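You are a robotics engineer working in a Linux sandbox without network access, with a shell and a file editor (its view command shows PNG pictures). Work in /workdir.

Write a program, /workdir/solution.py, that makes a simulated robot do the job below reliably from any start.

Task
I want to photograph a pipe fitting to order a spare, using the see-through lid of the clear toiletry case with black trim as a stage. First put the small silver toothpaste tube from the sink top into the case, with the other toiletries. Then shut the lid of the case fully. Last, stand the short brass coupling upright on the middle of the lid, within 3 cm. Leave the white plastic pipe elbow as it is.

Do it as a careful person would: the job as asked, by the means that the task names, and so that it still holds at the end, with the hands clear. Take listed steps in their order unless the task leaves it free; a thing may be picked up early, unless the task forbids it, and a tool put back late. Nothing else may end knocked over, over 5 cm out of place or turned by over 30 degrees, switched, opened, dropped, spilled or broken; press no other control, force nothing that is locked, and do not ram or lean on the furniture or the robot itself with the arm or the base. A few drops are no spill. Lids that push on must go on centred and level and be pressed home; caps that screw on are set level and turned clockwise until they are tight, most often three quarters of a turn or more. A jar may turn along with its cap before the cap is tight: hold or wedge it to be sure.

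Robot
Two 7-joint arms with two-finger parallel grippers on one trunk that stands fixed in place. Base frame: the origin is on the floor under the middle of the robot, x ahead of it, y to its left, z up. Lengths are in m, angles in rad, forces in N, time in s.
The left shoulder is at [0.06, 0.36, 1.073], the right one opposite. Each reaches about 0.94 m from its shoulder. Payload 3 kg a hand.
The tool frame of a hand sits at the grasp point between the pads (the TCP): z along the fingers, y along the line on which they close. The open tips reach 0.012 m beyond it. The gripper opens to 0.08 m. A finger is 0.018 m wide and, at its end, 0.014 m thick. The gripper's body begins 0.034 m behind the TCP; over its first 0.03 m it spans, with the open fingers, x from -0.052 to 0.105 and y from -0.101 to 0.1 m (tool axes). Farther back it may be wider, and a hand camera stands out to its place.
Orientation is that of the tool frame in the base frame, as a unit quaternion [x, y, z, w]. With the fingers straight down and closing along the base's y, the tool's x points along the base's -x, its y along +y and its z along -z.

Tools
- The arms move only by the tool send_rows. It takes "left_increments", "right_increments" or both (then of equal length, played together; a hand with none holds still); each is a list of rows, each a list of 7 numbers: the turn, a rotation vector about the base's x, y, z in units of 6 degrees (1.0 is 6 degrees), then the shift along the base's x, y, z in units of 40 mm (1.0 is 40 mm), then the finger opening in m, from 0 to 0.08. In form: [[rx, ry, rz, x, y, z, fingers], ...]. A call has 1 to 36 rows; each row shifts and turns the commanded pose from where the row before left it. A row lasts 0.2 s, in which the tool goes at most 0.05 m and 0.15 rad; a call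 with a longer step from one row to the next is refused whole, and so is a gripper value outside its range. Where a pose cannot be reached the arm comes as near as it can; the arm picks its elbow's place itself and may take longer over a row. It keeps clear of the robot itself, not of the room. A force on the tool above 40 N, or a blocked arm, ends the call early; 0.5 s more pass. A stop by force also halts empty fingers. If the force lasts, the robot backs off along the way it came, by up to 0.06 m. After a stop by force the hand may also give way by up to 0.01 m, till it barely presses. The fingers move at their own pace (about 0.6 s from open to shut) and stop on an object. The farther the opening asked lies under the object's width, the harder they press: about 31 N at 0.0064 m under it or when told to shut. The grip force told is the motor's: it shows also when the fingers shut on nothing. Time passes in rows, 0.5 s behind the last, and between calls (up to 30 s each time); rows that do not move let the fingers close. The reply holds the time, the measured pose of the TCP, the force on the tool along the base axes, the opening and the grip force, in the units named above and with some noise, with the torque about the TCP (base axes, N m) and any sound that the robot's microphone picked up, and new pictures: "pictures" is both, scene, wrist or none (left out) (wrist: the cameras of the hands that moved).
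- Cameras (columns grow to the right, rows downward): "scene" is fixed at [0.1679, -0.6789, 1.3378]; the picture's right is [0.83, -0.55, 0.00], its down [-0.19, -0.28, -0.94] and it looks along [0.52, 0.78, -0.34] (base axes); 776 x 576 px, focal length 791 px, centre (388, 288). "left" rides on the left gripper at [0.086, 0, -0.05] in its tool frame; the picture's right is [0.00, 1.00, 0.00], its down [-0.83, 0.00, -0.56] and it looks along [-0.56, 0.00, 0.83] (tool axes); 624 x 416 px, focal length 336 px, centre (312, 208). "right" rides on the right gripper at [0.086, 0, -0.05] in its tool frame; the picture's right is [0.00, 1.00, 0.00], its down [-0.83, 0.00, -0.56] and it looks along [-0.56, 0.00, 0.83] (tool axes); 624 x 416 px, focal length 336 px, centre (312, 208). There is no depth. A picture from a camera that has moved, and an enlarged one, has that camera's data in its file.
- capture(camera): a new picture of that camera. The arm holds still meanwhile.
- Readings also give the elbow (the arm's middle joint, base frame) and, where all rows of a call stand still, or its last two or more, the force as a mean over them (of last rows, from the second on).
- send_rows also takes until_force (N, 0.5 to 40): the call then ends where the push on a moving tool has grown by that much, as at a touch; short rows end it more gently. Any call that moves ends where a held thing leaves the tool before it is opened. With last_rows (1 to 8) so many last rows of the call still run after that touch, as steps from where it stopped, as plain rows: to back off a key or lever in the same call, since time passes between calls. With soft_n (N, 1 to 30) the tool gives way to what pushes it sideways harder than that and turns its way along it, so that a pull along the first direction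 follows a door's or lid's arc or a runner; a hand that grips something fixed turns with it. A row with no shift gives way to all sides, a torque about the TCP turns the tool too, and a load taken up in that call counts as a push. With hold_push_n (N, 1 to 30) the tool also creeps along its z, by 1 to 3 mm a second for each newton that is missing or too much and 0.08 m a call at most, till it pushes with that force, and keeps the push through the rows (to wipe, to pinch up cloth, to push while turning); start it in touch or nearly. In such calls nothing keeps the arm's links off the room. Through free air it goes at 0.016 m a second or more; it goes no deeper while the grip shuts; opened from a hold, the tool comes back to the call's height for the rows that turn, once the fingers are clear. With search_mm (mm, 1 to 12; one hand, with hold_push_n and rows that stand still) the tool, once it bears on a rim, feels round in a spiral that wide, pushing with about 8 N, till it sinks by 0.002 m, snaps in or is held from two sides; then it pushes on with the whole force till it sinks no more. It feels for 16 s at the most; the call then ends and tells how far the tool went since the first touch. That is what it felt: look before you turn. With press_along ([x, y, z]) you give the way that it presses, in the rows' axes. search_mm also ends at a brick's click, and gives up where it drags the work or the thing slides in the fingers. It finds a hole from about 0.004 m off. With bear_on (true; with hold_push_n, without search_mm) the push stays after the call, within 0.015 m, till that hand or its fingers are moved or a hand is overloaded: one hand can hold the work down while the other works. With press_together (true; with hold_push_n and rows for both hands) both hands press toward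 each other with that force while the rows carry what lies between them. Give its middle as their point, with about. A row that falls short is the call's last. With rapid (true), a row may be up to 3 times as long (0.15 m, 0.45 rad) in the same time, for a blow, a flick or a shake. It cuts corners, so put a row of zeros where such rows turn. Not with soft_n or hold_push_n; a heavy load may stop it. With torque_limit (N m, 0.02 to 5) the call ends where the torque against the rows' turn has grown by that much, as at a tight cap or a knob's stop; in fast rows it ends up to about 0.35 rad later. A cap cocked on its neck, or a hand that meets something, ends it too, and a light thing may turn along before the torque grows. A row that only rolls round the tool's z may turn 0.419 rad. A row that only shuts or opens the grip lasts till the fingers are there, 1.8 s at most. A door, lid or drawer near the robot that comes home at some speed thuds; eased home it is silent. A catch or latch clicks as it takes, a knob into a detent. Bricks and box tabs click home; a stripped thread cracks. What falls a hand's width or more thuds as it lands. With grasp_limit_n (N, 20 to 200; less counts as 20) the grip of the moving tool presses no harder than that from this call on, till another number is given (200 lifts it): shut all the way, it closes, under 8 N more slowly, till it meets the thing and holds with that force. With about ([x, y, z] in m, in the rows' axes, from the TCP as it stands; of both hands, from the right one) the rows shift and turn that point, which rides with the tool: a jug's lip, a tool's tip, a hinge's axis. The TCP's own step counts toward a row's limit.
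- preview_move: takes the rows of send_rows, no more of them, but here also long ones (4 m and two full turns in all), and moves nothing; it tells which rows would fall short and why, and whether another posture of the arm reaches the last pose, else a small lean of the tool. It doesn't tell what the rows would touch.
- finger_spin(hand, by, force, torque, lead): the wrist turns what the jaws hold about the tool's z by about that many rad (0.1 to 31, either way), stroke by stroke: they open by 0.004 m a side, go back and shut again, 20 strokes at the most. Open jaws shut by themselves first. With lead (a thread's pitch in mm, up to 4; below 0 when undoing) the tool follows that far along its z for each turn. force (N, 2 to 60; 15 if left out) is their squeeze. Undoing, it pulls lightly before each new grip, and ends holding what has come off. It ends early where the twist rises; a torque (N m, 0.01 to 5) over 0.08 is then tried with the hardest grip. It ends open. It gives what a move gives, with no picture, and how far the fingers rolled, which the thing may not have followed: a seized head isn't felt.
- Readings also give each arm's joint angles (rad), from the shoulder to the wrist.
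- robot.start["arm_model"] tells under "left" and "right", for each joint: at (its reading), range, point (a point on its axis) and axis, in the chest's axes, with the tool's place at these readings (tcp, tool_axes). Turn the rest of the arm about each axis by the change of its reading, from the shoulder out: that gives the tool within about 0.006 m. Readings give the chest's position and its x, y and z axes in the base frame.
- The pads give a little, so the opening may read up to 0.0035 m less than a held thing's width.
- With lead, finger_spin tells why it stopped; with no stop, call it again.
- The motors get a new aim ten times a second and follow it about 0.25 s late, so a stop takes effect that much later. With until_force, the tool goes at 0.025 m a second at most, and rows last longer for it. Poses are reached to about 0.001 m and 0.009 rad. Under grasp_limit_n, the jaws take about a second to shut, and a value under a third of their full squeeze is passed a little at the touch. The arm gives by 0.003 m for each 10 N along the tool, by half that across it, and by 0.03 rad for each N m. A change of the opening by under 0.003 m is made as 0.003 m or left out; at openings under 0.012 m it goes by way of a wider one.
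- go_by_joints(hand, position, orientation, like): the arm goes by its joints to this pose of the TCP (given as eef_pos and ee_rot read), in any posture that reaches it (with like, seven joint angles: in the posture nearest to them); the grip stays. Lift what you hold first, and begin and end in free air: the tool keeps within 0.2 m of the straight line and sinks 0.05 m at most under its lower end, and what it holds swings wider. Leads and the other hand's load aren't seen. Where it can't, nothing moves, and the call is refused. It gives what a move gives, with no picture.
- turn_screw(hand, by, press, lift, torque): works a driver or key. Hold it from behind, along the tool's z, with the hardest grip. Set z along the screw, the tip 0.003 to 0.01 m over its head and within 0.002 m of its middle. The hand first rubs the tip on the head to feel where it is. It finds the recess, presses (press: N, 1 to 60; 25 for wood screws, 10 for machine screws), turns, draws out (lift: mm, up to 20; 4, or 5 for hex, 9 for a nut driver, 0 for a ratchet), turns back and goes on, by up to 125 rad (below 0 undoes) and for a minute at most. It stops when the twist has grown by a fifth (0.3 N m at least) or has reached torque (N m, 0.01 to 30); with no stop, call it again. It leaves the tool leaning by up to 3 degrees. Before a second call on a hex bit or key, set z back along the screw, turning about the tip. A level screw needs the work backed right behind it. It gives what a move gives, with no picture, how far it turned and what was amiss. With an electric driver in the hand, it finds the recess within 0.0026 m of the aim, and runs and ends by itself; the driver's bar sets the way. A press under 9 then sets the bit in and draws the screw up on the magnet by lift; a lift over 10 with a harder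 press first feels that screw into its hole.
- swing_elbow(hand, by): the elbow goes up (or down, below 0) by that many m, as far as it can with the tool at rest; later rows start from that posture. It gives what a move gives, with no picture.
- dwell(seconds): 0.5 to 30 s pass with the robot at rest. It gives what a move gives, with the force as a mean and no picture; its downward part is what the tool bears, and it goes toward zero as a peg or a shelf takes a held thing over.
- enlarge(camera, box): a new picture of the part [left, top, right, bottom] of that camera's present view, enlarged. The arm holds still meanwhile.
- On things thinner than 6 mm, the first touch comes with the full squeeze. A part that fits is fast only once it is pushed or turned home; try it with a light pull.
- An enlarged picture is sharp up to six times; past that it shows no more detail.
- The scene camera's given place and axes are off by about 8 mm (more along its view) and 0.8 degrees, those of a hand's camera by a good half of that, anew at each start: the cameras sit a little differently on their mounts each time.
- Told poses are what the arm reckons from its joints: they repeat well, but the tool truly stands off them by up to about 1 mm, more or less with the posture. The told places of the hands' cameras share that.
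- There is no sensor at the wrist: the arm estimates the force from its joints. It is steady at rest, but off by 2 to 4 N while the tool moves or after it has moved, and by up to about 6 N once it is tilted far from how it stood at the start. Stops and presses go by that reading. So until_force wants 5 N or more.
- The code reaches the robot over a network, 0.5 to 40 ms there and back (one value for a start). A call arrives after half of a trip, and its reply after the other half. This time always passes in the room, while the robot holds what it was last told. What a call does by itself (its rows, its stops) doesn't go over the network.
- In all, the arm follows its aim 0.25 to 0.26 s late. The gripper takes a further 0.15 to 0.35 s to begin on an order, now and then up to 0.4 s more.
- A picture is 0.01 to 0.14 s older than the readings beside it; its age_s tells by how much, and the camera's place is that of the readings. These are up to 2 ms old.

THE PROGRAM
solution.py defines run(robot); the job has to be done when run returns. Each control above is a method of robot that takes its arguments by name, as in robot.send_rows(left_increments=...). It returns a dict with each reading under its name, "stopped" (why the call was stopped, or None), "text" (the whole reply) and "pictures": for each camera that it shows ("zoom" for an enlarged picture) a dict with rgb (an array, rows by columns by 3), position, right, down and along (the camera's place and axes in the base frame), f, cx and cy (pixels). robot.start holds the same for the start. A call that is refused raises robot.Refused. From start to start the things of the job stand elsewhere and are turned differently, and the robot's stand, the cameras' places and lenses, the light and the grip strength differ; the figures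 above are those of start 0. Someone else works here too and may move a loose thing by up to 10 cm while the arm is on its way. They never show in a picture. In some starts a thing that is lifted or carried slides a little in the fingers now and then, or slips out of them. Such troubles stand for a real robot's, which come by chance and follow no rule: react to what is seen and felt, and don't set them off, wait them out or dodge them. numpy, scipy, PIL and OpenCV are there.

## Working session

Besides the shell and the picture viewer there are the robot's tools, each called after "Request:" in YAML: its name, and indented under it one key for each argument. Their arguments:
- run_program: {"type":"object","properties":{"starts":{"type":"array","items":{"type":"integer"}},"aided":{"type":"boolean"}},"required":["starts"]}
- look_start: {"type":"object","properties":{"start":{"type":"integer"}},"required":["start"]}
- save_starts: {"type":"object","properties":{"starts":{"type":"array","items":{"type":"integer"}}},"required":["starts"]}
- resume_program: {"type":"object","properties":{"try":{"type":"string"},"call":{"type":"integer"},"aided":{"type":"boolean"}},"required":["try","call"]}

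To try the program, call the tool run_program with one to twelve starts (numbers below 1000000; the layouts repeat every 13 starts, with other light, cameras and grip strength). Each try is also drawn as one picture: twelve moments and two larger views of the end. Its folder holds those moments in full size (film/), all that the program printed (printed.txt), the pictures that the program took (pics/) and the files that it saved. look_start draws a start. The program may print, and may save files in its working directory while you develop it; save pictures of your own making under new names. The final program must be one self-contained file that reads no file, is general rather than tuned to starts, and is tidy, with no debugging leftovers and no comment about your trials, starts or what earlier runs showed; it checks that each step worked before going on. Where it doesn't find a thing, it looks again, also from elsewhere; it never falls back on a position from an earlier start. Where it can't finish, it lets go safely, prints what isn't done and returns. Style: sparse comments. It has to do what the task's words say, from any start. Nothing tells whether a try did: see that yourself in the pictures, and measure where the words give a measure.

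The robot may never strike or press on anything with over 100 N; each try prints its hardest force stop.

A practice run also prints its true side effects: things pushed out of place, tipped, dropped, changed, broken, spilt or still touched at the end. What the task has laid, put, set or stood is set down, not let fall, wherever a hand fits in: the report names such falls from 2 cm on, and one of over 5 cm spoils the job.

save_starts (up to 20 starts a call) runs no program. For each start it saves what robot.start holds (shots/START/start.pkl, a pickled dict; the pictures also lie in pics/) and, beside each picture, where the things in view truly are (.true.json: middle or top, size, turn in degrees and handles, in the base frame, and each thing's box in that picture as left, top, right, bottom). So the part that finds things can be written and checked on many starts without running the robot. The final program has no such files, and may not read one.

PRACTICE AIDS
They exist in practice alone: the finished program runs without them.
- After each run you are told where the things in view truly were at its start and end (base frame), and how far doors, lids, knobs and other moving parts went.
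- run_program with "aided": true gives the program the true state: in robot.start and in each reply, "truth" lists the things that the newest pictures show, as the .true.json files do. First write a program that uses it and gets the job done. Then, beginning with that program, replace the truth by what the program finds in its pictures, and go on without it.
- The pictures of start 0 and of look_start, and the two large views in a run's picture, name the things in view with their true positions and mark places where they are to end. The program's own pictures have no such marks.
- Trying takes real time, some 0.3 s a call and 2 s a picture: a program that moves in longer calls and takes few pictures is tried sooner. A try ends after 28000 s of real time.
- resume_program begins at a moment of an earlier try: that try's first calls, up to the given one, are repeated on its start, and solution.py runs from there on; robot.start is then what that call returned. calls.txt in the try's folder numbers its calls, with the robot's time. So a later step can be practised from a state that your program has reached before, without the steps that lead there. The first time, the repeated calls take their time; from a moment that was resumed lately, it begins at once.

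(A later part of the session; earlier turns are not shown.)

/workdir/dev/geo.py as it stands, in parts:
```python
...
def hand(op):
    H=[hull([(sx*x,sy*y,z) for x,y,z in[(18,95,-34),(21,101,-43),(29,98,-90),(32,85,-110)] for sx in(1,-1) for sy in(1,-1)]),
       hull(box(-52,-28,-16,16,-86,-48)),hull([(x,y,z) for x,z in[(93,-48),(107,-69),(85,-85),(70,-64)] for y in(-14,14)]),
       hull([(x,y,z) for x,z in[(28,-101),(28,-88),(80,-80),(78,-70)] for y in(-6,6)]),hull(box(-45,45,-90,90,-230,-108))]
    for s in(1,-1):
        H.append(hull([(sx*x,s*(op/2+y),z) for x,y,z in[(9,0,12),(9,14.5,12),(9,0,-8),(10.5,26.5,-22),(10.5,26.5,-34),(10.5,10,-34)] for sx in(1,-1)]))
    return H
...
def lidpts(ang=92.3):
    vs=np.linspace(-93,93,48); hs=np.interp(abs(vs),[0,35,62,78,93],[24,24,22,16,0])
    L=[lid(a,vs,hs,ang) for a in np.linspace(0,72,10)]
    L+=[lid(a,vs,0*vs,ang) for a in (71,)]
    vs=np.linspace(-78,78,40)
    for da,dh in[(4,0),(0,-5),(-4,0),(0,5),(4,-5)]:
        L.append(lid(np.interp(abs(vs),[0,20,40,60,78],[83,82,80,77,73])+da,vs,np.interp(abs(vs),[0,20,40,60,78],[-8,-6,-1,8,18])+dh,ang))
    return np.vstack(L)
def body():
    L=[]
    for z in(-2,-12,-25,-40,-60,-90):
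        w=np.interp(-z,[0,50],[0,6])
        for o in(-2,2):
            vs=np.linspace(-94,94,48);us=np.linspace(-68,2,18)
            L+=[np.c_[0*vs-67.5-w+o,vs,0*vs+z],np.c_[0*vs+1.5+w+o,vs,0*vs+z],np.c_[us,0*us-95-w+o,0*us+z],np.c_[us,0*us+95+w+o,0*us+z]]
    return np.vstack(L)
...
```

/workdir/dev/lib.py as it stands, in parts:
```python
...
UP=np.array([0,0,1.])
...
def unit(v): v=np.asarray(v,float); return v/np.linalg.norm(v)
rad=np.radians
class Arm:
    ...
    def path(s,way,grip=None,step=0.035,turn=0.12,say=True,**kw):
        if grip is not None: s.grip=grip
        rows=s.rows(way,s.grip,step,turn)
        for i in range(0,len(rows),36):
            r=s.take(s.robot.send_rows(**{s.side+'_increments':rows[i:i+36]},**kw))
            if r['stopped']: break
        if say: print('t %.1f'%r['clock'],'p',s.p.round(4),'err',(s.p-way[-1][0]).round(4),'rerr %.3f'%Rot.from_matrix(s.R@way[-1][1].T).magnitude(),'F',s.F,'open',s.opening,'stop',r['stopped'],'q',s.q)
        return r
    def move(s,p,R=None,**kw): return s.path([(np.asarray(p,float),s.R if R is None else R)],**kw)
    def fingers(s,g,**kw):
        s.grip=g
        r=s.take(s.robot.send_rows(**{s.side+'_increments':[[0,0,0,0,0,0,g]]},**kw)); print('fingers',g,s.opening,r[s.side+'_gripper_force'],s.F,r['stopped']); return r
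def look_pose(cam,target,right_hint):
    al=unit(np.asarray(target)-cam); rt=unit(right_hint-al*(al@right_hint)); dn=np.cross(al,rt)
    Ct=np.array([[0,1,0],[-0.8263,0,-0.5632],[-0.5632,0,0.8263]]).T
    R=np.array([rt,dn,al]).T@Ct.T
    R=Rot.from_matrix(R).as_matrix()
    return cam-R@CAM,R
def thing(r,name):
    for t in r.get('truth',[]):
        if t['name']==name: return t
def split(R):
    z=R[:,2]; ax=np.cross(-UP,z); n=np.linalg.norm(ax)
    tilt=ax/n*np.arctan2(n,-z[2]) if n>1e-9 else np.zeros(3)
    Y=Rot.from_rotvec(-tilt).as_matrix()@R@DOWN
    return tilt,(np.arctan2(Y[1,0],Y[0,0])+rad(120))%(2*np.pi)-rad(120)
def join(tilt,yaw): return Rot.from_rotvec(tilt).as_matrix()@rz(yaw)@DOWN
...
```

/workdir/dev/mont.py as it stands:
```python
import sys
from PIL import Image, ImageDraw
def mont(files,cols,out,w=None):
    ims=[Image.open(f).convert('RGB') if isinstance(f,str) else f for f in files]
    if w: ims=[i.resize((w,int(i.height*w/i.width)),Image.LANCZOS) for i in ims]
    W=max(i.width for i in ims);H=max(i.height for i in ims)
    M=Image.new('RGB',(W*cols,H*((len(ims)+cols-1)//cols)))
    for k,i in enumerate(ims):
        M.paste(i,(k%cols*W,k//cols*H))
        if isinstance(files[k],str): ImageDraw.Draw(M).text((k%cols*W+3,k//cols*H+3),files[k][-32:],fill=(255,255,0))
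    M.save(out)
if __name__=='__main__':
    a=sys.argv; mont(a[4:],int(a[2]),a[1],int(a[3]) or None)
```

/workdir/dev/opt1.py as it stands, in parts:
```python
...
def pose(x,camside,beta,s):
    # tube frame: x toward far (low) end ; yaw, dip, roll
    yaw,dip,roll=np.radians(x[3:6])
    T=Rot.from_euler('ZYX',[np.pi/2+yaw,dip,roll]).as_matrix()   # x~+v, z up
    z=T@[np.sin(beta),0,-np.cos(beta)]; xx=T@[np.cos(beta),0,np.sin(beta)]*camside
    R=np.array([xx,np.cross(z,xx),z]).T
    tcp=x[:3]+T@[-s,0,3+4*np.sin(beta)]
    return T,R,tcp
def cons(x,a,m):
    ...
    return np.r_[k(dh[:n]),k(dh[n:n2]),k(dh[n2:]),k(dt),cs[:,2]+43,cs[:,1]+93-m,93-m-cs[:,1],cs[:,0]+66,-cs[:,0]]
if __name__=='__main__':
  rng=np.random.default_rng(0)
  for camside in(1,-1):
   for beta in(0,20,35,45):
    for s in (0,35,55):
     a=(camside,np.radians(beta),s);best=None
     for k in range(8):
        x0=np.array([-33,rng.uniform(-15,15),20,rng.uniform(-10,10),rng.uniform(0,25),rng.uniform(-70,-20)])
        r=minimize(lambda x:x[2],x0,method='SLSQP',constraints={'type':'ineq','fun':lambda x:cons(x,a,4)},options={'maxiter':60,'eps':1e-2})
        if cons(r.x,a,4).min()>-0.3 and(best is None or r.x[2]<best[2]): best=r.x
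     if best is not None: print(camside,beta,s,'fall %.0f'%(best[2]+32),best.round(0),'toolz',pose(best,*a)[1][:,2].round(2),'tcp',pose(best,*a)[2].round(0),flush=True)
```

```bash
cd /workdir; grep -v '^    ' runs/004_start0/printed.txt | cut -c1-900; python3 -c "
import sys,glob;sys.path.insert(0,'dev')
from mont import *
fs=sorted(glob.glob('runs/004_start0/pics/*_right.png'))[1:]
sc=sorted(glob.glob('runs/004_start0/pics/*_scene.png'))[1:]
print(fs)
mont([fs[i] for i in (0,1,2,3,5,8)]+[Image.open(sc[i]).crop((300,160,690,420)).resize((624,416),Image.LANCZOS) for i in (3,5,6)],3,'/tmp/a.png')"
```

```text
toolz [ 0.21706392  0.14096295 -0.96592583] far [0.83867057 0.54463904 0.        ]
t 3.5 p [ 0.5369 -0.0973  0.96  ] err [ 0.001  -0.0003  0.    ] rerr 0.004 F [ 0.4 -0.2  0.5] open 0.055 stop None q [0.283, 0.058, 0.218, 2.405, 0.017, 0.419, -0.089]
## above call text: []
{'stopped': None, 'text': 'right hand would fall short: row 2 (row 2: the arm is stretched; short by 0.142 m and 0.0 rad; no clear posture reaches the last pose from here)', 'right hand would fall short': 'row 2 (row 2: the arm is stretched; short by 0.142 m and 0.0 rad; no clear posture reaches the last pose from here)', 'truth': [{'name': 'travel toothpaste', 'centre': [0.582, -0.067, 0.855], 'size': [0.145, 0.026, 0.022], 'yaw': 33.0, 'tilt': 0, 'foot_top_z': [0.844, 0.866]}, {'name': 'clear toiletry case', 'centre': [0.765, -0.048, 0.907], 'size': [0.246, 0.09, 0.095], 'yaw': -77.0, 'tilt': 0, 'foot_top_z': [0.86, 0.955]}, {'name': 'clear toiletry case lid', 'centre': [0.804, -0.016, 0.993], 'handles': [[0.789, -0.022, 1.039]], 'moves': 'turns', 'axis': [-0.22, 0.97, 0.0], 'pivot': [0.794, -0.021, 0.957], 'now': 92.3, 'shut_open': [0.0, 95.0]}, {'name': 'brass coupling', 'centre': [0
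moved [0. 0. 0.]
t 6.6 p [ 0.5366 -0.0967  0.86  ] err [0.0007 0.0003 0.    ] rerr 0.000 F [-0.1  1.7  1.4] open 0.055 stop None q [0.328, 0.298, 0.155, 2.416, -0.11, 0.173, 0.003]
## at call text: []
fingers 0.0 0.0259 31.8 [0.  1.8 1.4] None
t 10.2 p [ 0.5356 -0.0966  0.8898] err [-0.0003  0.0004 -0.0002] rerr 0.002 F [ 0.8 -0.2 -0.7] open 0.0259 stop None q [0.302, 0.22, 0.19, 2.423, -0.072, 0.243, -0.021]
## lifted call text: []
release [ 0.78320208 -0.08189667  0.98      ] [ 0.6884629   0.20475987 -0.69576737] 121.27854084698797 tube centre [-2.29604800e-02 -7.46800334e-03  2.80452510e-05]
t 15.7 p [ 0.7528 -0.0884  1.0504] err [-0.0011  0.0001  0.0004] rerr 0.008 F [-0.4  0.   1.2] open 0.0259 stop None q [0.197, 0.405, 0.122, 1.88, -0.682, 0.07, -1.171]
## pre call text: []
t 18.2 p [ 0.7786 -0.0833  0.9919] err [ 0.0003 -0.0003 -0.0001] rerr 0.009 F [0.2 0.3 1.2] open 0.0259 stop None q [0.276, 0.567, 0.019, 1.766, -0.737, 0.014, -1.101]
## near call text: []
t 20.3 p [ 0.7823 -0.0817  0.9807] err [-0.0009  0.0002  0.0007] rerr 0.003 F [0.4 0.  3. ] open 0.0259 stop None q [0.293, 0.599, -0.003, 1.745, -0.744, -0.002, -1.087]
## in call text: []
fingers 0.0339 0.0339 0.1 [0.8 0.3 2.6] None
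## open call text: []
t 24.5 p [ 0.7539 -0.0887  1.0289] err [ 0.0006 -0.0003 -0.0006] rerr 0.000 F [1.5 0.7 1.3] open 0.0339 stop None q [0.239, 0.438, 0.068, 1.874, -0.724, 0.044, -1.122]
## out call text: []
t 29.2 p [ 0.6703 -0.0494  1.1218] err [ 0.0002 -0.0003  0.0003] rerr 0.013 F [0.2 0.5 1.1] open 0.08 stop None q [0.372, 0.314, 0.129, 1.562, -0.101, 1.119, 0.316]
## look call text: []
['runs/004_start0/pics/002_right.png', 'runs/004_start0/pics/005_right.png', 'runs/004_start0/pics/008_right.png', 'runs/004_start0/pics/010_right.png', 'runs/004_start0/pics/012_right.png', 'runs/004_start0/pics/014_right.png', 'runs/004_start0/pics/016_right.png', 'runs/004_start0/pics/018_right.png', 'runs/004_start0/pics/020_right.png']
```

View /tmp/a.png

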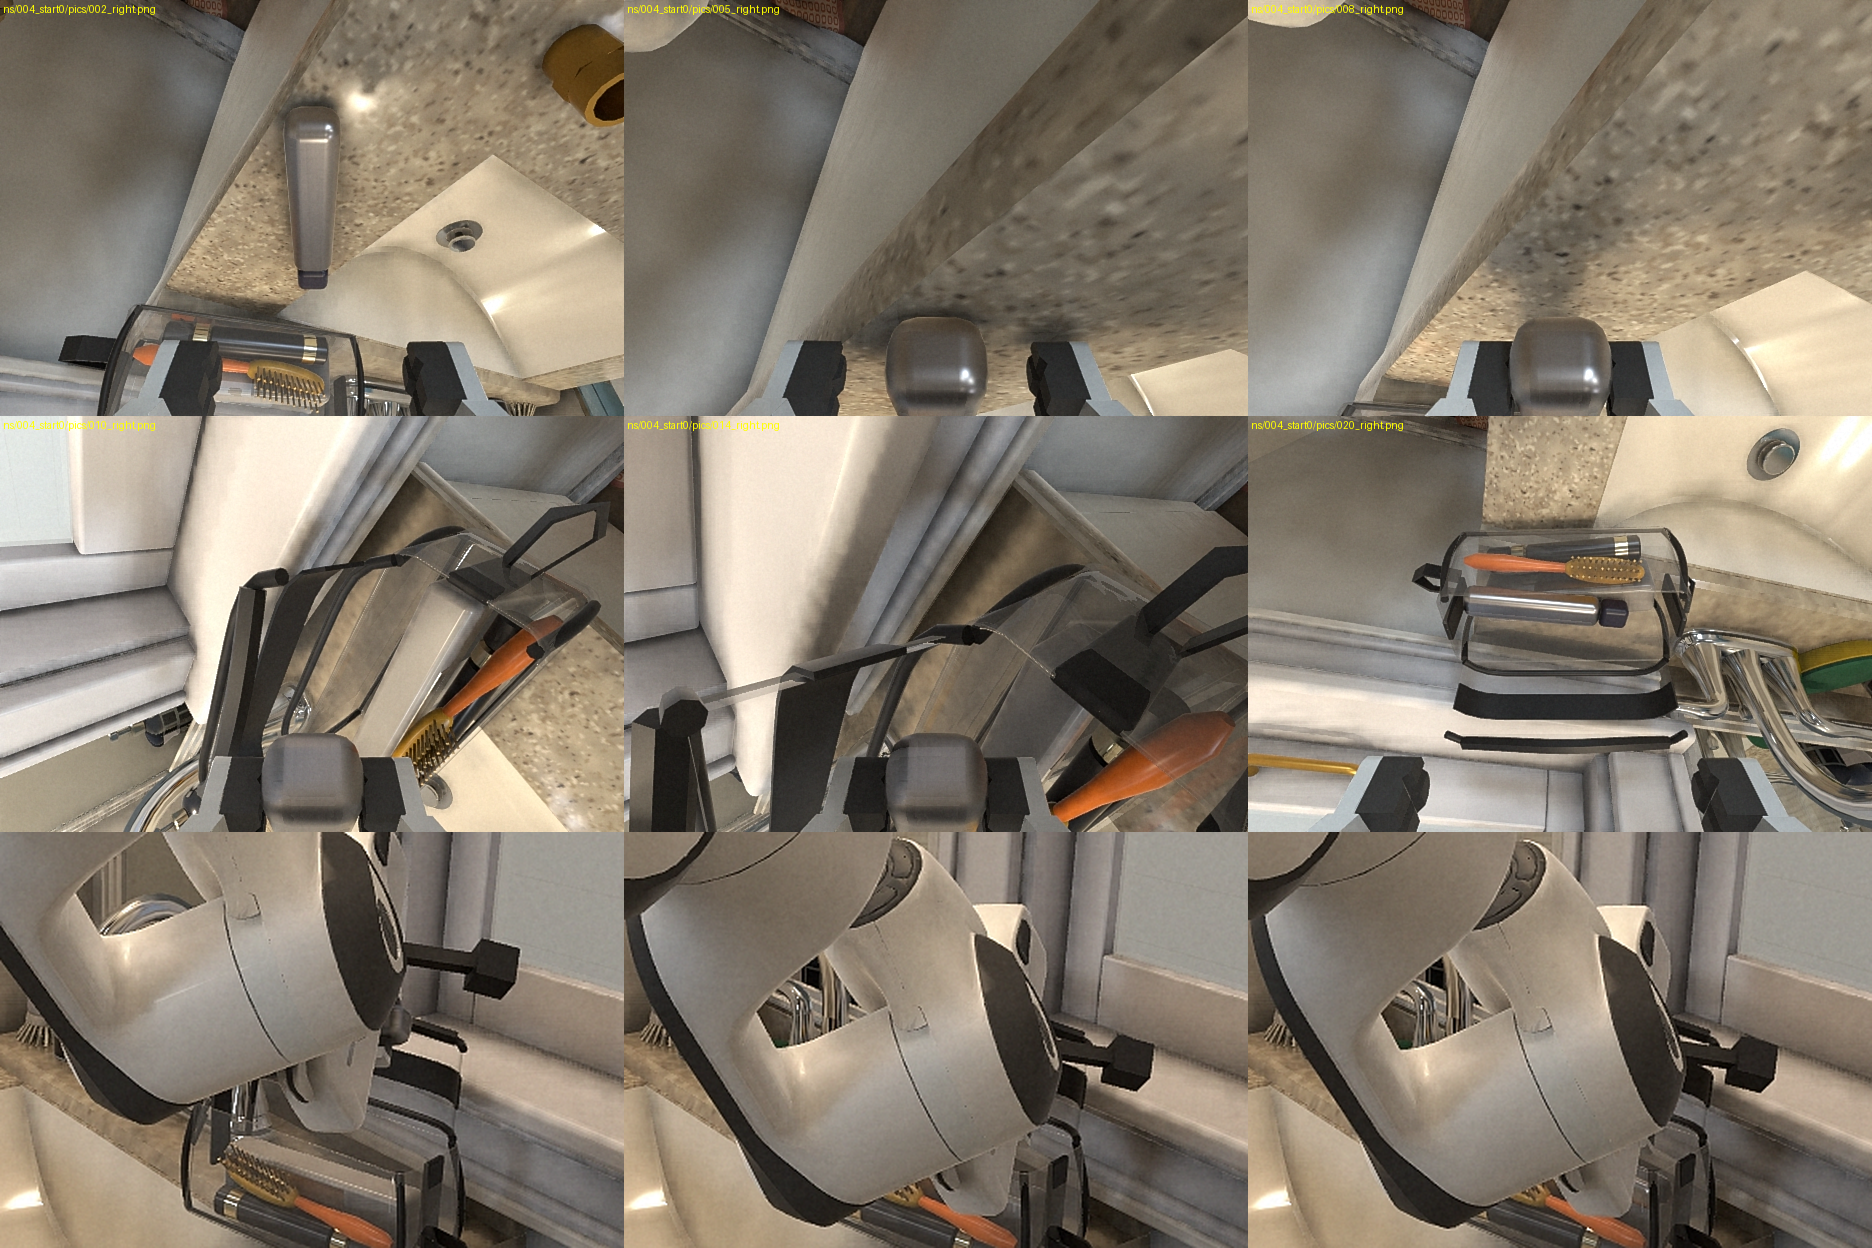

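```bash
cd /workdir; cat > dev/e4.py <<'E'
def frame(r):
    lid=thing(r,'clear toiletry case lid')
    P=np.array(lid['pivot']); v=unit(lid['axis']); u=np.cross(v,UP)
    return P,np.array([u,v,UP]).T
def run(robot):
    P,B=frame(robot.start); C=lambda *a: P+B@np.array(a)/1000
    arm=Arm(robot,'right'); yaw=np.arctan2(B[1,0],B[0,0])
    def st(r):
        l=thing(r,'clear toiletry case lid'); c=thing(r,'clear toiletry case')
        print('   tcp',(B.T@(arm.p-P)*1000).round(1),'lid',l['now'],'piv',(B.T@(np.array(l['pivot'])-P)*1000).round(0),'case tilt',c['tilt'],c['yaw'],'F',(B.T@arm.F).round(1),r['stopped'],[x for x in r['text'].split('\n') if not x.startswith(('left','right','chest','clock'))])
        return l['now']
    R=join(-B[:,1]*rad(20),yaw)
    print(R[:,2])
    arm.move(C(-40,-20,160),R,grip=0.0); arm.move(C(45,-20,130),R); r=arm.move(C(45,-20,72),R,step=0.01,pictures='both'); st(r)
    for u in(40,36,32,28,24,18,12,6,0,-6):
        st(arm.move(C(u,-20,72),R,step=0.004,say=False))
    arm.move(C(10,-20,130),R,step=0.015,say=False)
    for v in(-85,-60,-30,0):
      for z in (84,):
        arm.move(C(-70,v,130),R,say=False); arm.move(C(-70,v,z),R,say=False); print('v',v,'z',z)
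        a0=st(arm.move(C(-60,v,z),R,say=False))
        for u in range(-56,0,4):
            r=arm.move(C(u,v,z),R,step=0.004,say=False)
            if thing(r,'clear toiletry case lid')['now']>a0+0.3: st(r); break
        arm.move(C(-70,v,z),R,say=False)
E
cat dev/lib.py dev/e4.py > solution.py
```

```text
(no output)
```

Request:
run_program:
  starts: [7]
  aided: true

```text
start 7: the program ran to its end; ended at 59 s after 65 calls; force stops 0; side effects: none; picture: runs/005_start7/film.png
truly, at the start (base frame, m): travel toothpaste middle [0.486, 0.0, 0.855], turned -39.0 degrees; clear toiletry case middle [0.665, 0.002, 0.907], turned -77.0 degrees; clear toiletry case lid middle [0.704, 0.034, 0.993], turned to 92.3 degrees (shut 0.0, open 95.0); brass coupling middle [0.362, -0.055, 0.861], turned -175.0 degrees; bathroom window middle [0.856, -0.183, 1.246], slid to 0.0 (shut 0.0, open 0.46); soap dispenser pump middle [0.706, 0.462, 1.002], slid to -0.0 (shut 0.0, open 0.014); sink hot tap middle [0.732, 0.315, 0.927], turned to 0.0 degrees (shut 0.0, open 80.0); sink cold tap middle [0.732, 0.196, 0.927], turned to 0.0 degrees (shut 0.0, open 80.0); pop-up rod middle [0.758, 0.256, 0.926], slid to -0.0 (shut 0.0, open 0.03); soap dispenser middle [0.714, 0.457, 0.919], turned -125.0 degrees; small hairbrush middle [0.637, 0.007, 0.9], turned -78.0 degrees; oval sponge middle [0.723, 0.381, 0.877]; toothbrush case middle [0.668, 0.027, 0.889], turned -72.0 degrees; travel spray middle [0.638, 0.016, 0.876], turned -73.0 degrees; plastic pipe elbow middle [0.492, 0.514, 0.855], turned -90.0 degrees
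truly, at the end (base frame, m): travel toothpaste middle [0.486, 0.0, 0.855], turned -39.0 degrees; clear toiletry case middle [0.664, 0.003, 0.907], turned -77.0 degrees; clear toiletry case lid middle [0.695, 0.033, 0.994], turned to 78.0 degrees (shut 0.0, open 95.0); small hairbrush middle [0.636, 0.009, 0.9], turned -77.0 degrees; toothbrush case middle [0.667, 0.028, 0.889], turned -72.0 degrees; travel spray middle [0.637, 0.017, 0.876], turned -73.0 degrees; sink cold tap middle [0.732, 0.196, 0.927], turned to 0.0 degrees (shut 0.0, open 80.0); pop-up rod middle [0.758, 0.256, 0.926], slid to -0.0 (shut 0.0, open 0.03); sink hot tap middle [0.732, 0.315, 0.927], turned to 0.0 degrees (shut 0.0, open 80.0); soap dispenser pump middle [0.706, 0.462, 1.002], slid to -0.0 (shut 0.0, open 0.014); bathroom window middle [0.856, -0.183, 1.246], slid to 0.0 (shut 0.0, open 0.46); pop-up stopper middle [0.545, 0.25, 0.734], slid to 0.0 (shut 0.0, open 0.012); soap dispenser middle [0.714, 0.457, 0.919], turned -125.0 degrees; oval sponge middle [0.723, 0.381, 0.877]; artificial cactus middle [0.376, -0.246, 0.872], turned -94.0 degrees; plastic pipe elbow middle [0.492, 0.514, 0.855], turned -90.0 degrees
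truly, parts that move: clear toiletry case lid turns from 0 (shut) to 95 (open) degrees: 92.3 at the start, 72.1 to 92.3 on the way, 78 at the end; bathroom window slides from 0 (shut) to 460 (open) mm: 0 at the start, 0 to 0 on the way, 0 at the end; soap dispenser pump slides from 0 (shut) to 14 (open) mm: -0 at the start, -0 to -0 on the way, -0 at the end; sink hot tap turns from 0 (shut) to 80 (open) degrees: 0 at the start, 0 to 0 on the way, 0 at the end; sink cold tap turns from 0 (shut) to 80 (open) degrees: 0 at the start, 0 to 0 on the way, 0 at the end; pop-up rod slides from 0 (shut) to 30 (open) mm: -0 at the start, -0 to -0 on the way, -0 at the end; pop-up stopper slides from 0 (shut) to 12 (open) mm: 0 at the start, 0 to 0 on the way, 0 at the end
[ 0.33354882  0.07565025 -0.93969262]
t 2.7 p [6.5950e-01 7.0000e-04 1.1172e+00] err [0.0001 0.0001 0.0002] rerr 0.002 F [ 0.   0.1 -2.4] open 0.0 stop None q [0.34, 0.276, 0.25, 1.695, -0.244, 0.86, 0.476]
t 3.8 p [0.7423 0.0197 1.087 ] err [-0.      0.0003  0.    ] rerr 0.003 F [-1.5 -1.7 -1.6] open 0.0 stop None q [0.365, 0.579, 0.22, 1.314, -0.278, 0.941, 0.435]
t 5.5 p [0.7424 0.0196 1.0283] err [ 0.0001  0.0002 -0.0007] rerr 0.001 F [ 0.1 -1.9  0.4] open 0.0 stop None q [0.368, 0.616, 0.202, 1.405, -0.298, 0.813, 0.463]
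   tcp [ 45.1 -19.9  71.3] lid 92.3 piv [0. 0. 0.] case tilt 0 -77.0 F [-0.3 -1.9  0.4] None []
   tcp [ 40.4 -19.5  71.8] lid 92.3 piv [0. 0. 0.] case tilt 0 -77.0 F [ 1.  -1.6 -0.5] None []
   tcp [ 35.4 -20.4  72.4] lid 92.3 piv [0. 0. 0.] case tilt 0 -77.0 F [ 0.3 -0.3 -1.6] None []
   tcp [ 32.3 -19.8  71.3] lid 92.3 piv [0. 0. 0.] case tilt 0 -77.0 F [ 0.6  0.4 -2.2] None []
   tcp [ 28.1 -19.9  72.4] lid 92.1 piv [-2.  0.  1.] case tilt 1 -77.0 F [ 1.7 -1.7 -2.3] None []
   tcp [ 23.6 -20.   72.1] lid 91.1 piv [-5.  1.  2.] case tilt 3 -77.0 F [ 1.3 -1.  -0.3] None []
   tcp [ 18.1 -19.8  71.9] lid 90.6 piv [-8.  2.  3.] case tilt 5 -77.0 F [ 2.3  0.  -0.3] None []
   tcp [ 11.6 -20.6  72.6] lid 87.2 piv [-10.   2.   4.] case tilt 5 -77.0 F [ 0.6 -3.8  0.1] None []
   tcp [  6.4 -20.6  72.6] lid 81.0 piv [-9.  2.  3.] case tilt 5 -77.0 F [ 1.8 -1.3  1.3] None []
   tcp [ -0.4 -18.9  69.9] lid 72.1 piv [-6.  3.  2.] case tilt 3 -77.0 F [ 1.8 -1.1 -1.7] None []
   tcp [ -5.5 -20.5  72.4] lid 72.1 piv [-9.  4.  3.] case tilt 5 -77.0 F [ 0.7 -1.6 -3.9] None []
v -85 z 84
   tcp [-59.5 -85.9  84.2] lid 72.1 piv [-1.  2.  0.] case tilt 0 -77.0 F [-1.3  0.4 -0.5] None []
v -60 z 84
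   tcp [-59.8 -59.4  83.7] lid 72.1 piv [-1.  2.  0.] case tilt 0 -77.0 F [ 0.7  1.7 -0.6] None []
v -30 z 84
   tcp [-60.4 -29.6  84.1] lid 72.1 piv [-1.  2.  0.] case tilt 0 -77.0 F [ 0.2 -0.9 -2.1] None []
   tcp [-48.4 -29.3  84.1] lid 74.9 piv [-1.  2.  0.] case tilt 0 -77.0 F [-0.2 -1.8  0.2] None []
v 0 z 84
   tcp [-60.3   0.1  83.2] lid 75.1 piv [-1.  2.  0.] case tilt 0 -77.0 F [-1.4 -1.  -0.4] None []
   tcp [-43.9   0.1  84.1] lid 77.9 piv [-1.  2.  0.] case tilt 0 -77.0 F [-0.9 -1.2 -1.9] None []
```

```bash
cd /workdir; cat runs/005*/printed.txt | cut -c1-300
```

```text
[ 0.33354882  0.07565025 -0.93969262]
t 2.7 p [6.5950e-01 7.0000e-04 1.1172e+00] err [0.0001 0.0001 0.0002] rerr 0.002 F [ 0.   0.1 -2.4] open 0.0 stop None q [0.34, 0.276, 0.25, 1.695, -0.244, 0.86, 0.476]
t 3.8 p [0.7423 0.0197 1.087 ] err [-0.      0.0003  0.    ] rerr 0.003 F [-1.5 -1.7 -1.6] open 0.0 stop None q [0.365, 0.579, 0.22, 1.314, -0.278, 0.941, 0.435]
t 5.5 p [0.7424 0.0196 1.0283] err [ 0.0001  0.0002 -0.0007] rerr 0.001 F [ 0.1 -1.9  0.4] open 0.0 stop None q [0.368, 0.616, 0.202, 1.405, -0.298, 0.813, 0.463]
   tcp [ 45.1 -19.9  71.3] lid 92.3 piv [0. 0. 0.] case tilt 0 -77.0 F [-0.3 -1.9  0.4] None []
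   tcp [ 40.4 -19.5  71.8] lid 92.3 piv [0. 0. 0.] case tilt 0 -77.0 F [ 1.  -1.6 -0.5] None []
   tcp [ 35.4 -20.4  72.4] lid 92.3 piv [0. 0. 0.] case tilt 0 -77.0 F [ 0.3 -0.3 -1.6] None []
   tcp [ 32.3 -19.8  71.3] lid 92.3 piv [0. 0. 0.] case tilt 0 -77.0 F [ 0.6  0.4 -2.2] None []
   tcp [ 28.1 -19.9  72.4] lid 92.1 piv [-2.  0.  1.] case tilt 1 -77.0 F [ 1.7 -1.7 -2.3] None []
   tcp [ 23.6 -20.   72.1] lid 91.1 piv [-5.  1.  2.] case tilt 3 -77.0 F [ 1.3 -1.  -0.3] None []
   tcp [ 18.1 -19.8  71.9] lid 90.6 piv [-8.  2.  3.] case tilt 5 -77.0 F [ 2.3  0.  -0.3] None []
   tcp [ 11.6 -20.6  72.6] lid 87.2 piv [-10.   2.   4.] case tilt 5 -77.0 F [ 0.6 -3.8  0.1] None []
   tcp [  6.4 -20.6  72.6] lid 81.0 piv [-9.  2.  3.] case tilt 5 -77.0 F [ 1.8 -1.3  1.3] None []
   tcp [ -0.4 -18.9  69.9] lid 72.1 piv [-6.  3.  2.] case tilt 3 -77.0 F [ 1.8 -1.1 -1.7] None []
   tcp [ -5.5 -20.5  72.4] lid 72.1 piv [-9.  4.  3.] case tilt 5 -77.0 F [ 0.7 -1.6 -3.9] None []
v -85 z 84
   tcp [-59.5 -85.9  84.2] lid 72.1 piv [-1.  2.  0.] case tilt 0 -77.0 F [-1.3  0.4 -0.5] None []
v -60 z 84
   tcp [-59.8 -59.4  83.7] lid 72.1 piv [-1.  2.  0.] case tilt 0 -77.0 F [ 0.7  1.7 -0.6] None []
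v -30 z 84
   tcp [-60.4 -29.6  84.1] lid 72.1 piv [-1.  2.  0.] case tilt 0 -77.0 F [ 0.2 -0.9 -2.1] None []
   tcp [-48.4 -29.3  84.1] lid 74.9 piv [-1.  2.  0.] case tilt 0 -77.0 F [-0.2 -1.8  0.2] None []
v 0 z 84
   tcp [-60.3   0.1  83.2] lid 75.1 piv [-1.  2.  0.] case tilt 0 -77.0 F [-1.4 -1.  -0.4] None []
   tcp [-43.9   0.1  84.1] lid 77.9 piv [-1.  2.  0.] case tilt 0 -77.0 F [-0.9 -1.2 -1.9] None []
```

```bash
cd /workdir; cat > dev/e5.py <<'E'
def frame(r):
    lid=thing(r,'clear toiletry case lid')
    P=np.array(lid['pivot']); v=unit(lid['axis']); u=np.cross(v,UP)
    return P,np.array([u,v,UP]).T
def run(robot):
    P,B=frame(robot.start); C=lambda *a: P+B@np.array(a)/1000
    arm=Arm(robot,'right'); yaw=np.arctan2(B[1,0],B[0,0])
    ang=lambda r: thing(r,'clear toiletry case lid')['now']
    R=join(np.zeros(3),yaw)
    arm.move(C(-40,-20,160),R,grip=0.0,pictures='both')
    mv=lambda *a,**k: arm.move(C(*a),R,say=False,**k)
    def reset():
        mv(45,0,130); mv(45,0,72); mv(8,0,72,step=0.006); mv(45,0,72,step=0.006); r=mv(45,0,130); return r
    r=reset()
    for v in(-14,-34,-44,-54,-64,-84,-99,44,64):
        if ang(r)>90: r=reset()
        P,B=frame(r); a0=ang(r); t=rad(a0)
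        # top of the outline: press down onto it at several h
        out=[]
        mv(-60,v,130)
        for z in (90,82,74,62):
            mv(-60,v,z+12); hit=None
            for u in range(-42,6,3):
                r=mv(u,v,z+12,step=0.004)
                if abs(ang(r)-a0)>0.15:
                    q=B.T@(arm.p-P)*1000; t=rad(ang(r)); x=q[0]+9; zz=q[2]-12
                    hit=(round(-x*np.cos(t)+zz*np.sin(t),1),round(x*np.sin(t)+zz*np.cos(t),1),ang(r)); break
            r=mv(-60,v,z+12); a0=ang(r); out.append((z,hit))
            if hit: break
        print('finger spans v',v-14,v+14,out)
        r=mv(-60,v,130)
E
cat dev/lib.py dev/e5.py > solution.py
```

```text
(no output)
```

Request:
run_program:
  starts: [7]
  aided: true

```text
start 7: the program ran to its end; ended at 237 s after 242 calls; force stops 0; side effects: none; picture: runs/006_start7/film.png
truly, at the start (base frame, m): travel toothpaste middle [0.486, 0.0, 0.855], turned -39.0 degrees; clear toiletry case middle [0.665, 0.002, 0.907], turned -77.0 degrees; clear toiletry case lid middle [0.704, 0.034, 0.993], turned to 92.3 degrees (shut 0.0, open 95.0); brass coupling middle [0.362, -0.055, 0.861], turned -175.0 degrees; bathroom window middle [0.856, -0.183, 1.246], slid to 0.0 (shut 0.0, open 0.46); soap dispenser pump middle [0.706, 0.462, 1.002], slid to -0.0 (shut 0.0, open 0.014); sink hot tap middle [0.732, 0.315, 0.927], turned to 0.0 degrees (shut 0.0, open 80.0); sink cold tap middle [0.732, 0.196, 0.927], turned to 0.0 degrees (shut 0.0, open 80.0); pop-up rod middle [0.758, 0.256, 0.926], slid to -0.0 (shut 0.0, open 0.03); soap dispenser middle [0.714, 0.457, 0.919], turned -125.0 degrees; small hairbrush middle [0.637, 0.007, 0.9], turned -78.0 degrees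; oval sponge middle [0.723, 0.381, 0.877]; toothbrush case middle [0.668, 0.027, 0.889], turned -72.0 degrees; travel spray middle [0.638, 0.016, 0.876], turned -73.0 degrees; plastic pipe elbow middle [0.492, 0.514, 0.855], turned -90.0 degrees
truly, at the end (base frame, m): travel toothpaste middle [0.486, 0.0, 0.855], turned -39.0 degrees; clear toiletry case middle [0.67, 0.002, 0.907], turned -78.0 degrees; clear toiletry case lid middle [0.707, 0.033, 0.993], turned to 86.8 degrees (shut 0.0, open 95.0); brass coupling middle [0.362, -0.055, 0.861], turned -175.0 degrees; small hairbrush middle [0.643, 0.008, 0.9], turned -78.0 degrees; toothbrush case middle [0.675, 0.028, 0.889], turned -73.0 degrees; travel spray middle [0.644, 0.017, 0.876], turned -74.0 degrees; sink cold tap middle [0.732, 0.196, 0.927], turned to 0.0 degrees (shut 0.0, open 80.0); pop-up rod middle [0.758, 0.256, 0.926], slid to -0.0 (shut 0.0, open 0.03); sink hot tap middle [0.732, 0.315, 0.927], turned to 0.0 degrees (shut 0.0, open 80.0); soap dispenser pump middle [0.706, 0.462, 1.002], slid to -0.0 (shut 0.0, open 0.014); oval sponge middle [0.723, 0.381, 0.877]; bathroom window middle [0.856, -0.183, 1.246], slid to 0.0 (shut 0.0, open 0.46); pop-up stopper middle [0.545, 0.25, 0.734], slid to 0.0 (shut 0.0, open 0.012); soap dispenser middle [0.714, 0.457, 0.919], turned -125.0 degrees; plastic pipe elbow middle [0.492, 0.514, 0.855], turned -90.0 degrees
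truly, parts that move: clear toiletry case lid turns from 0 (shut) to 95 (open) degrees: 92.3 at the start, 86.8 to 92.3 on the way, 86.8 at the end; bathroom window slides from 0 (shut) to 460 (open) mm: 0 at the start, 0 to 0 on the way, 0 at the end; soap dispenser pump slides from 0 (shut) to 14 (open) mm: -0 at the start, -0 to -0 on the way, -0 at the end; sink hot tap turns from 0 (shut) to 80 (open) degrees: 0 at the start, 0 to 0 on the way, 0 at the end; sink cold tap turns from 0 (shut) to 80 (open) degrees: 0 at the start, 0 to 0 on the way, 0 at the end; pop-up rod slides from 0 (shut) to 30 (open) mm: -0 at the start, -0 to -0 on the way, -0 at the end; pop-up stopper slides from 0 (shut) to 12 (open) mm: 0 at the start, 0 to 0 on the way, 0 at the end
t 2.4 p [6.5910e-01 6.0000e-04 1.1169e+00] err [-0.0003 -0.     -0.0001] rerr 0.004 F [-1.3 -0.8 -1.3] open 0.0 stop None q [0.367, 0.49, 0.243, 1.279, -0.119, 1.386, 0.38]
finger spans v -28 0 [(90, (np.float64(89.4), np.float64(-36.3), 91.7))]
finger spans v -48 -20 [(90, None), (82, (np.float64(81.7), np.float64(-14.3), 92.0))]
finger spans v -58 -30 [(90, (np.float64(89.0), np.float64(-35.8), 91.3))]
finger spans v -68 -40 [(90, (np.float64(90.4), np.float64(-32.8), 90.1))]
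finger spans v -78 -50 [(90, (np.float64(90.2), np.float64(-31.7), 88.8))]
finger spans v -98 -70 [(90, None), (82, None), (74, None), (62, (np.float64(61.8), np.float64(0.9), 89.2))]
finger spans v -113 -85 [(90, None), (82, None), (74, None), (62, (np.float64(62.0), np.float64(1.2), 91.7))]
finger spans v 30 58 [(90, (np.float64(88.5), np.float64(-35.1), 91.6))]
finger spans v 50 78 [(90, (np.float64(91.5), np.float64(-27.9), 86.8))]
```

```bash
cd /workdir; python3 - <<'E'
s=open('dev/e5.py').read()
s=s.replace("mv(45,0,130); mv(45,0,72); mv(8,0,72,step=0.006); mv(45,0,72,step=0.006); r=mv(45,0,130); return r",
"R2=join(-B[:,1]*rad(20),yaw); arm.path([(C(0,-20,130),R2),(C(45,-20,130),R2),(C(45,-20,72),R2)],say=False); arm.path([(C(5,-20,72),R2),(C(45,-20,72),R2)],step=0.006,say=False); r=arm.path([(C(45,-20,130),R2),(C(-60,0,130),R)],say=False); print('reset',ang(r)); return r")
s=s.replace("(-14,-34,-44,-54,-64,-84,-99,44,64)","(-14,-39,-44,-49,-54,-64,-74,49,64)").replace("(90,82,74,62)","(92,88,85,80,76,73,69)").replace("range(-42,6,3)","range(-36,0,3)").replace("ang(r)>90","ang(r)>89")
open('dev/e5.py','w').write(s)
E
cat dev/lib.py dev/e5.py > solution.py
```

```text
(no output)
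```

Request:
run_program:
  starts: [7]
  aided: true

```text
start 7: the program ran to its end; ended at 631 s after 734 calls; force stops 0; side effects: none; picture: runs/007_start7/film.png
truly, at the start (base frame, m): travel toothpaste middle [0.486, 0.0, 0.855], turned -39.0 degrees; clear toiletry case middle [0.665, 0.002, 0.907], turned -77.0 degrees; clear toiletry case lid middle [0.704, 0.034, 0.993], turned to 92.3 degrees (shut 0.0, open 95.0); brass coupling middle [0.362, -0.055, 0.861], turned -175.0 degrees; bathroom window middle [0.856, -0.183, 1.246], slid to 0.0 (shut 0.0, open 0.46); soap dispenser pump middle [0.706, 0.462, 1.002], slid to -0.0 (shut 0.0, open 0.014); sink hot tap middle [0.732, 0.315, 0.927], turned to 0.0 degrees (shut 0.0, open 80.0); sink cold tap middle [0.732, 0.196, 0.927], turned to 0.0 degrees (shut 0.0, open 80.0); pop-up rod middle [0.758, 0.256, 0.926], slid to -0.0 (shut 0.0, open 0.03); soap dispenser middle [0.714, 0.457, 0.919], turned -125.0 degrees; small hairbrush middle [0.637, 0.007, 0.9], turned -78.0 degrees; oval sponge middle [0.723, 0.381, 0.877]; toothbrush case middle [0.668, 0.027, 0.889], turned -72.0 degrees; travel spray middle [0.638, 0.016, 0.876], turned -73.0 degrees; plastic pipe elbow middle [0.492, 0.514, 0.855], turned -90.0 degrees
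truly, at the end (base frame, m): travel toothpaste middle [0.486, 0.0, 0.855], turned -39.0 degrees; clear toiletry case middle [0.665, 0.002, 0.907], turned -77.0 degrees; clear toiletry case lid middle [0.684, 0.029, 0.993], turned to 59.2 degrees (shut 0.0, open 95.0); brass coupling middle [0.362, -0.055, 0.861], turned -175.0 degrees; small hairbrush middle [0.637, 0.007, 0.9], turned -78.0 degrees; toothbrush case middle [0.668, 0.027, 0.889], turned -72.0 degrees; travel spray middle [0.638, 0.016, 0.876], turned -73.0 degrees; sink cold tap middle [0.732, 0.196, 0.927], turned to 0.0 degrees (shut 0.0, open 80.0); pop-up rod middle [0.758, 0.256, 0.926], slid to -0.0 (shut 0.0, open 0.03); sink hot tap middle [0.732, 0.315, 0.927], turned to 0.0 degrees (shut 0.0, open 80.0); soap dispenser pump middle [0.706, 0.462, 1.002], slid to -0.0 (shut 0.0, open 0.014); oval sponge middle [0.723, 0.381, 0.877]; bathroom window middle [0.856, -0.183, 1.246], slid to 0.0 (shut 0.0, open 0.46); pop-up stopper middle [0.545, 0.25, 0.734], slid to 0.0 (shut 0.0, open 0.012); soap dispenser middle [0.714, 0.457, 0.919], turned -125.0 degrees; plastic pipe elbow middle [0.492, 0.514, 0.855], turned -90.0 degrees
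truly, parts that move: clear toiletry case lid turns from 0 (shut) to 95 (open) degrees: 92.3 at the start, 58.9 to 92.3 on the way, 59.2 at the end; bathroom window slides from 0 (shut) to 460 (open) mm: 0 at the start, 0 to 0 on the way, 0 at the end; soap dispenser pump slides from 0 (shut) to 14 (open) mm: -0 at the start, -0 to -0 on the way, -0 at the end; sink hot tap turns from 0 (shut) to 80 (open) degrees: 0 at the start, 0 to 0 on the way, 0 at the end; sink cold tap turns from 0 (shut) to 80 (open) degrees: 0 at the start, 0 to 0 on the way, 0 at the end; pop-up rod slides from 0 (shut) to 30 (open) mm: -0 at the start, -0 to -0 on the way, -0 at the end; pop-up stopper slides from 0 (shut) to 12 (open) mm: 0 at the start, 0 to 0 on the way, 0 at the end
t 2.4 p [6.5910e-01 6.0000e-04 1.1169e+00] err [-0.0003 -0.     -0.0001] rerr 0.004 F [-1.3 -0.8 -1.3] open 0.0 stop None q [0.367, 0.49, 0.243, 1.279, -0.119, 1.386, 0.38]
reset 75.4
finger spans v -28 0 [(92, None), (88, None), (85, (np.float64(87.1), np.float64(1.4), 75.6))]
finger spans v -53 -25 [(92, None), (88, None), (85, (np.float64(85.8), np.float64(6.3), 75.4))]
finger spans v -58 -30 [(92, None), (88, None), (85, None), (80, None), (76, None), (73, None), (69, (np.float64(68.3), np.float64(11.7), 73.1))]
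finger spans v -63 -35 [(92, None), (88, None), (85, None), (80, None), (76, None), (73, None), (69, (np.float64(68.1), np.float64(15.7), 69.5))]
finger spans v -68 -40 [(92, None), (88, None), (85, None), (80, None), (76, None), (73, None), (69, (np.float64(68.2), np.float64(17.2), 68.4))]
finger spans v -78 -50 [(92, None), (88, None), (85, None), (80, None), (76, None), (73, None), (69, (np.float64(68.0), np.float64(17.2), 68.2))]
finger spans v -88 -60 [(92, None), (88, None), (85, None), (80, None), (76, None), (73, None), (69, (np.float64(67.9), np.float64(18.3), 65.1))]
finger spans v 35 63 [(92, None), (88, None), (85, None), (80, None), (76, None), (73, None), (69, (np.float64(68.5), np.float64(19.9), 59.1))]
finger spans v 50 78 [(92, None), (88, None), (85, None), (80, None), (76, None), (73, None), (69, (np.float64(68.4), np.float64(19.4), 59.2))]
```

```bash
cd /workdir; python3 - <<'E'
s=open('dev/geo.py').read()
s=s.replace("    L+=[lid(a,vs,0*vs,ang) for a in (71,)]\n","    L=[lid(a,vs,hs,ang) for a in (72,)]+[lid(a,vs,0*vs-0.5,ang) for a in np.linspace(0,72,19)]\n    w=np.linspace(-29,29,16)\n    L+=[lid(a,w,0*w+h,ang) for a,h in[(88,-14),(88,-3),(76,-14),(82,-14)]]\n")
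s=s.replace("for da,dh in[(4,0),(0,-5),(-4,0),(0,5),(4,-5)]:","for da,dh in[(0,0)]:")
s=s.replace("for z in(-2,-12,-25,-40,-60,-90):","for z in(-2,-12,-25,-40):")
s=s.replace("    return np.vstack(L)\nP=","    vs=np.linspace(-94,94,48);L+=[np.c_[0*vs-76,vs,0*vs-2],np.c_[0*us-0+us,0*us-102,0*us-2]]\n    return np.vstack(L)\nP=")
open('dev/geo.py','w').write(s)
s=open('dev/opt1.py').read()
s=s[:s.index("if __name__")]+'''if __name__=='__main__':
  rng=np.random.default_rng(0)
  for camside,beta,s,m,op in[(-1,0,55,5,33),(-1,15,55,5,33),(-1,30,55,5,33),(-1,15,55,3,33),(-1,15,55,7,33),(-1,15,62,5,28),(-1,15,38,5,33),(-1,15,0,5,33),(1,45,55,5,33)]:
     H[:]=hand(op)
     a=(camside,np.radians(beta),s);best=None
     for k in range(6):
        x0=np.array([-33,rng.uniform(-15,15),20,rng.uniform(-10,10),rng.uniform(0,25),rng.uniform(-60,-20)])
        r=minimize(lambda x:x[2],x0,method='SLSQP',constraints={'type':'ineq','fun':lambda x:cons(x,a,m)},options={'maxiter':60,'eps':1e-2})
        if cons(r.x,a,m).min()>-0.3 and(best is None or r.x[2]<best[2]): best=r.x
     if best is not None: print(camside,beta,s,m,'fall %.0f'%(best[2]+32),best.round(0),'toolz',pose(best,*a)[1][:,2].round(2),'tcp',pose(best,*a)[2].round(0),flush=True)
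'''
open('dev/opt1.py','w').write(s)
E
time python3 dev/opt1.py
```

```text
-1 0 55 5 fall 35 [-35.   7.   3.   4.  25. -49.] toolz [ 0.77 -0.22 -0.59] tcp [-34. -42.  28.]
-1 15 55 5 fall 34 [-31.   3.   2.  -2.  24. -46.] toolz [ 0.69 -0.07 -0.72] tcp [-36. -45.  27.]
-1 30 55 5 fall 32 [-39. -14.  -0. -10.  23. -23.] toolz [ 0.36  0.09 -0.93] tcp [-49. -62.  25.]
-1 15 55 3 fall 31 [-26. -16.  -1.  -8.  21. -37.] toolz [ 0.57 -0.12 -0.81] tcp [-35. -65.  22.]
-1 15 55 7 fall 36 [-33.  10.   4.  -3.  26. -45.] toolz [ 0.68 -0.11 -0.72] tcp [-39. -38.  31.]
-1 15 62 5 fall 30 [-32. -12.  -2.  -1.  20. -38.] toolz [ 0.6  -0.03 -0.8 ] tcp [-35. -69.  22.]
-1 15 38 5 fall 39 [-31.  14.   7.  -2.  29. -49.] toolz [ 0.73 -0.1  -0.68] tcp [-35. -18.  27.]
-1 15 0 5 fall 55 [-32.  11.  23.  -7.   9. -45.] toolz [ 0.69  0.06 -0.72] tcp [-35.  12.  26.]
1 45 55 5 fall 32 [-35.  -2.   0.  -1.  23. -35.] toolz [ 0.41  0.41 -0.81] tcp [-39. -50.  26.]
real	1m5.737s
user	0m57.781s
sys	0m8.072s
```

```bash
cd /workdir; cat > dev/e6.py <<'E'
def frame(r):
    lid=thing(r,'clear toiletry case lid')
    P=np.array(lid['pivot']); v=unit(lid['axis']); u=np.cross(v,UP)
    return P,np.array([u,v,UP]).T
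def run(robot):
    P,B=frame(robot.start); C=lambda *a: P+B@np.array(a)/1000
    arm=Arm(robot,'right'); yaw=np.arctan2(B[1,0],B[0,0])
    def st(r):
        l=thing(r,'clear toiletry case lid'); c=thing(r,'clear toiletry case')
        print('   tcp',(B.T@(arm.p-P)*1000).round(1),'lid',l['now'],'piv',(B.T@(np.array(l['pivot'])-P)*1000).round(0),'tilt',c['tilt'],c['yaw'],'F',(B.T@arm.F).round(1),'op',arm.opening,'q',np.round(arm.q,1),r['stopped'],[x for x in r['text'].split('\n') if not x.startswith(('left','right','chest','clock'))])
        return l['now']
    L=lambda th,a,v,h: C(-a*np.cos(rad(th))+h*np.sin(rad(th)),v,a*np.sin(rad(th))+h*np.cos(rad(th)))
    H=lambda tilt,y=90: join(-B[:,1]*rad(tilt),yaw+rad(y))
    st(arm.move(L(92.3,140,-5,-20),H(22),grip=0.035,pictures='wrist'))
    st(arm.move(L(92.3,88,-5,-10),H(22),step=0.01,say=False,pictures='wrist'))
    st(arm.fingers(0.0,grasp_limit_n=20,pictures='wrist'))
    for th in (85,75,65,55,45,38):
        k=(92.3-th)/(92.3-38)
        st(arm.move(L(th,88,-5,-10+2*k),H(22+26*k),step=0.005,turn=0.04,say=False))
    st(arm.fingers(0.03,pictures='wrist'))
    st(arm.move(L(38,125,-5,-8),step=0.01,say=False))
    R=H(20,0)
    st(arm.path([(C(-100,-20,130),arm.R),(C(-40,-30,120),R)],grip=0.0,say=False))
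    tip=lambda th,h: L(th,52,-30,h)-R@[0.009,0,0.012]
    for th,h in [(38,40),(38,23),(30,23),(22,23),(14,23),(7,23),(3,23)]:
        st(arm.move(tip(th,h),R,step=0.005,say=False))
    for f in(6,6,6,6):
        st(arm.move(arm.p-UP*0.008,R,step=0.002,until_force=f,say=False)); 
    st(arm.move(arm.p+UP*0.04,R,step=0.01,say=False))
    p,R=look_pose(C(-220,0,200),C(-30,0,0),B[:,1])
    st(arm.move(p,R,grip=0.08,pictures='both'))
E
cat dev/lib.py dev/e6.py > solution.py
```

```text
(no output)
```

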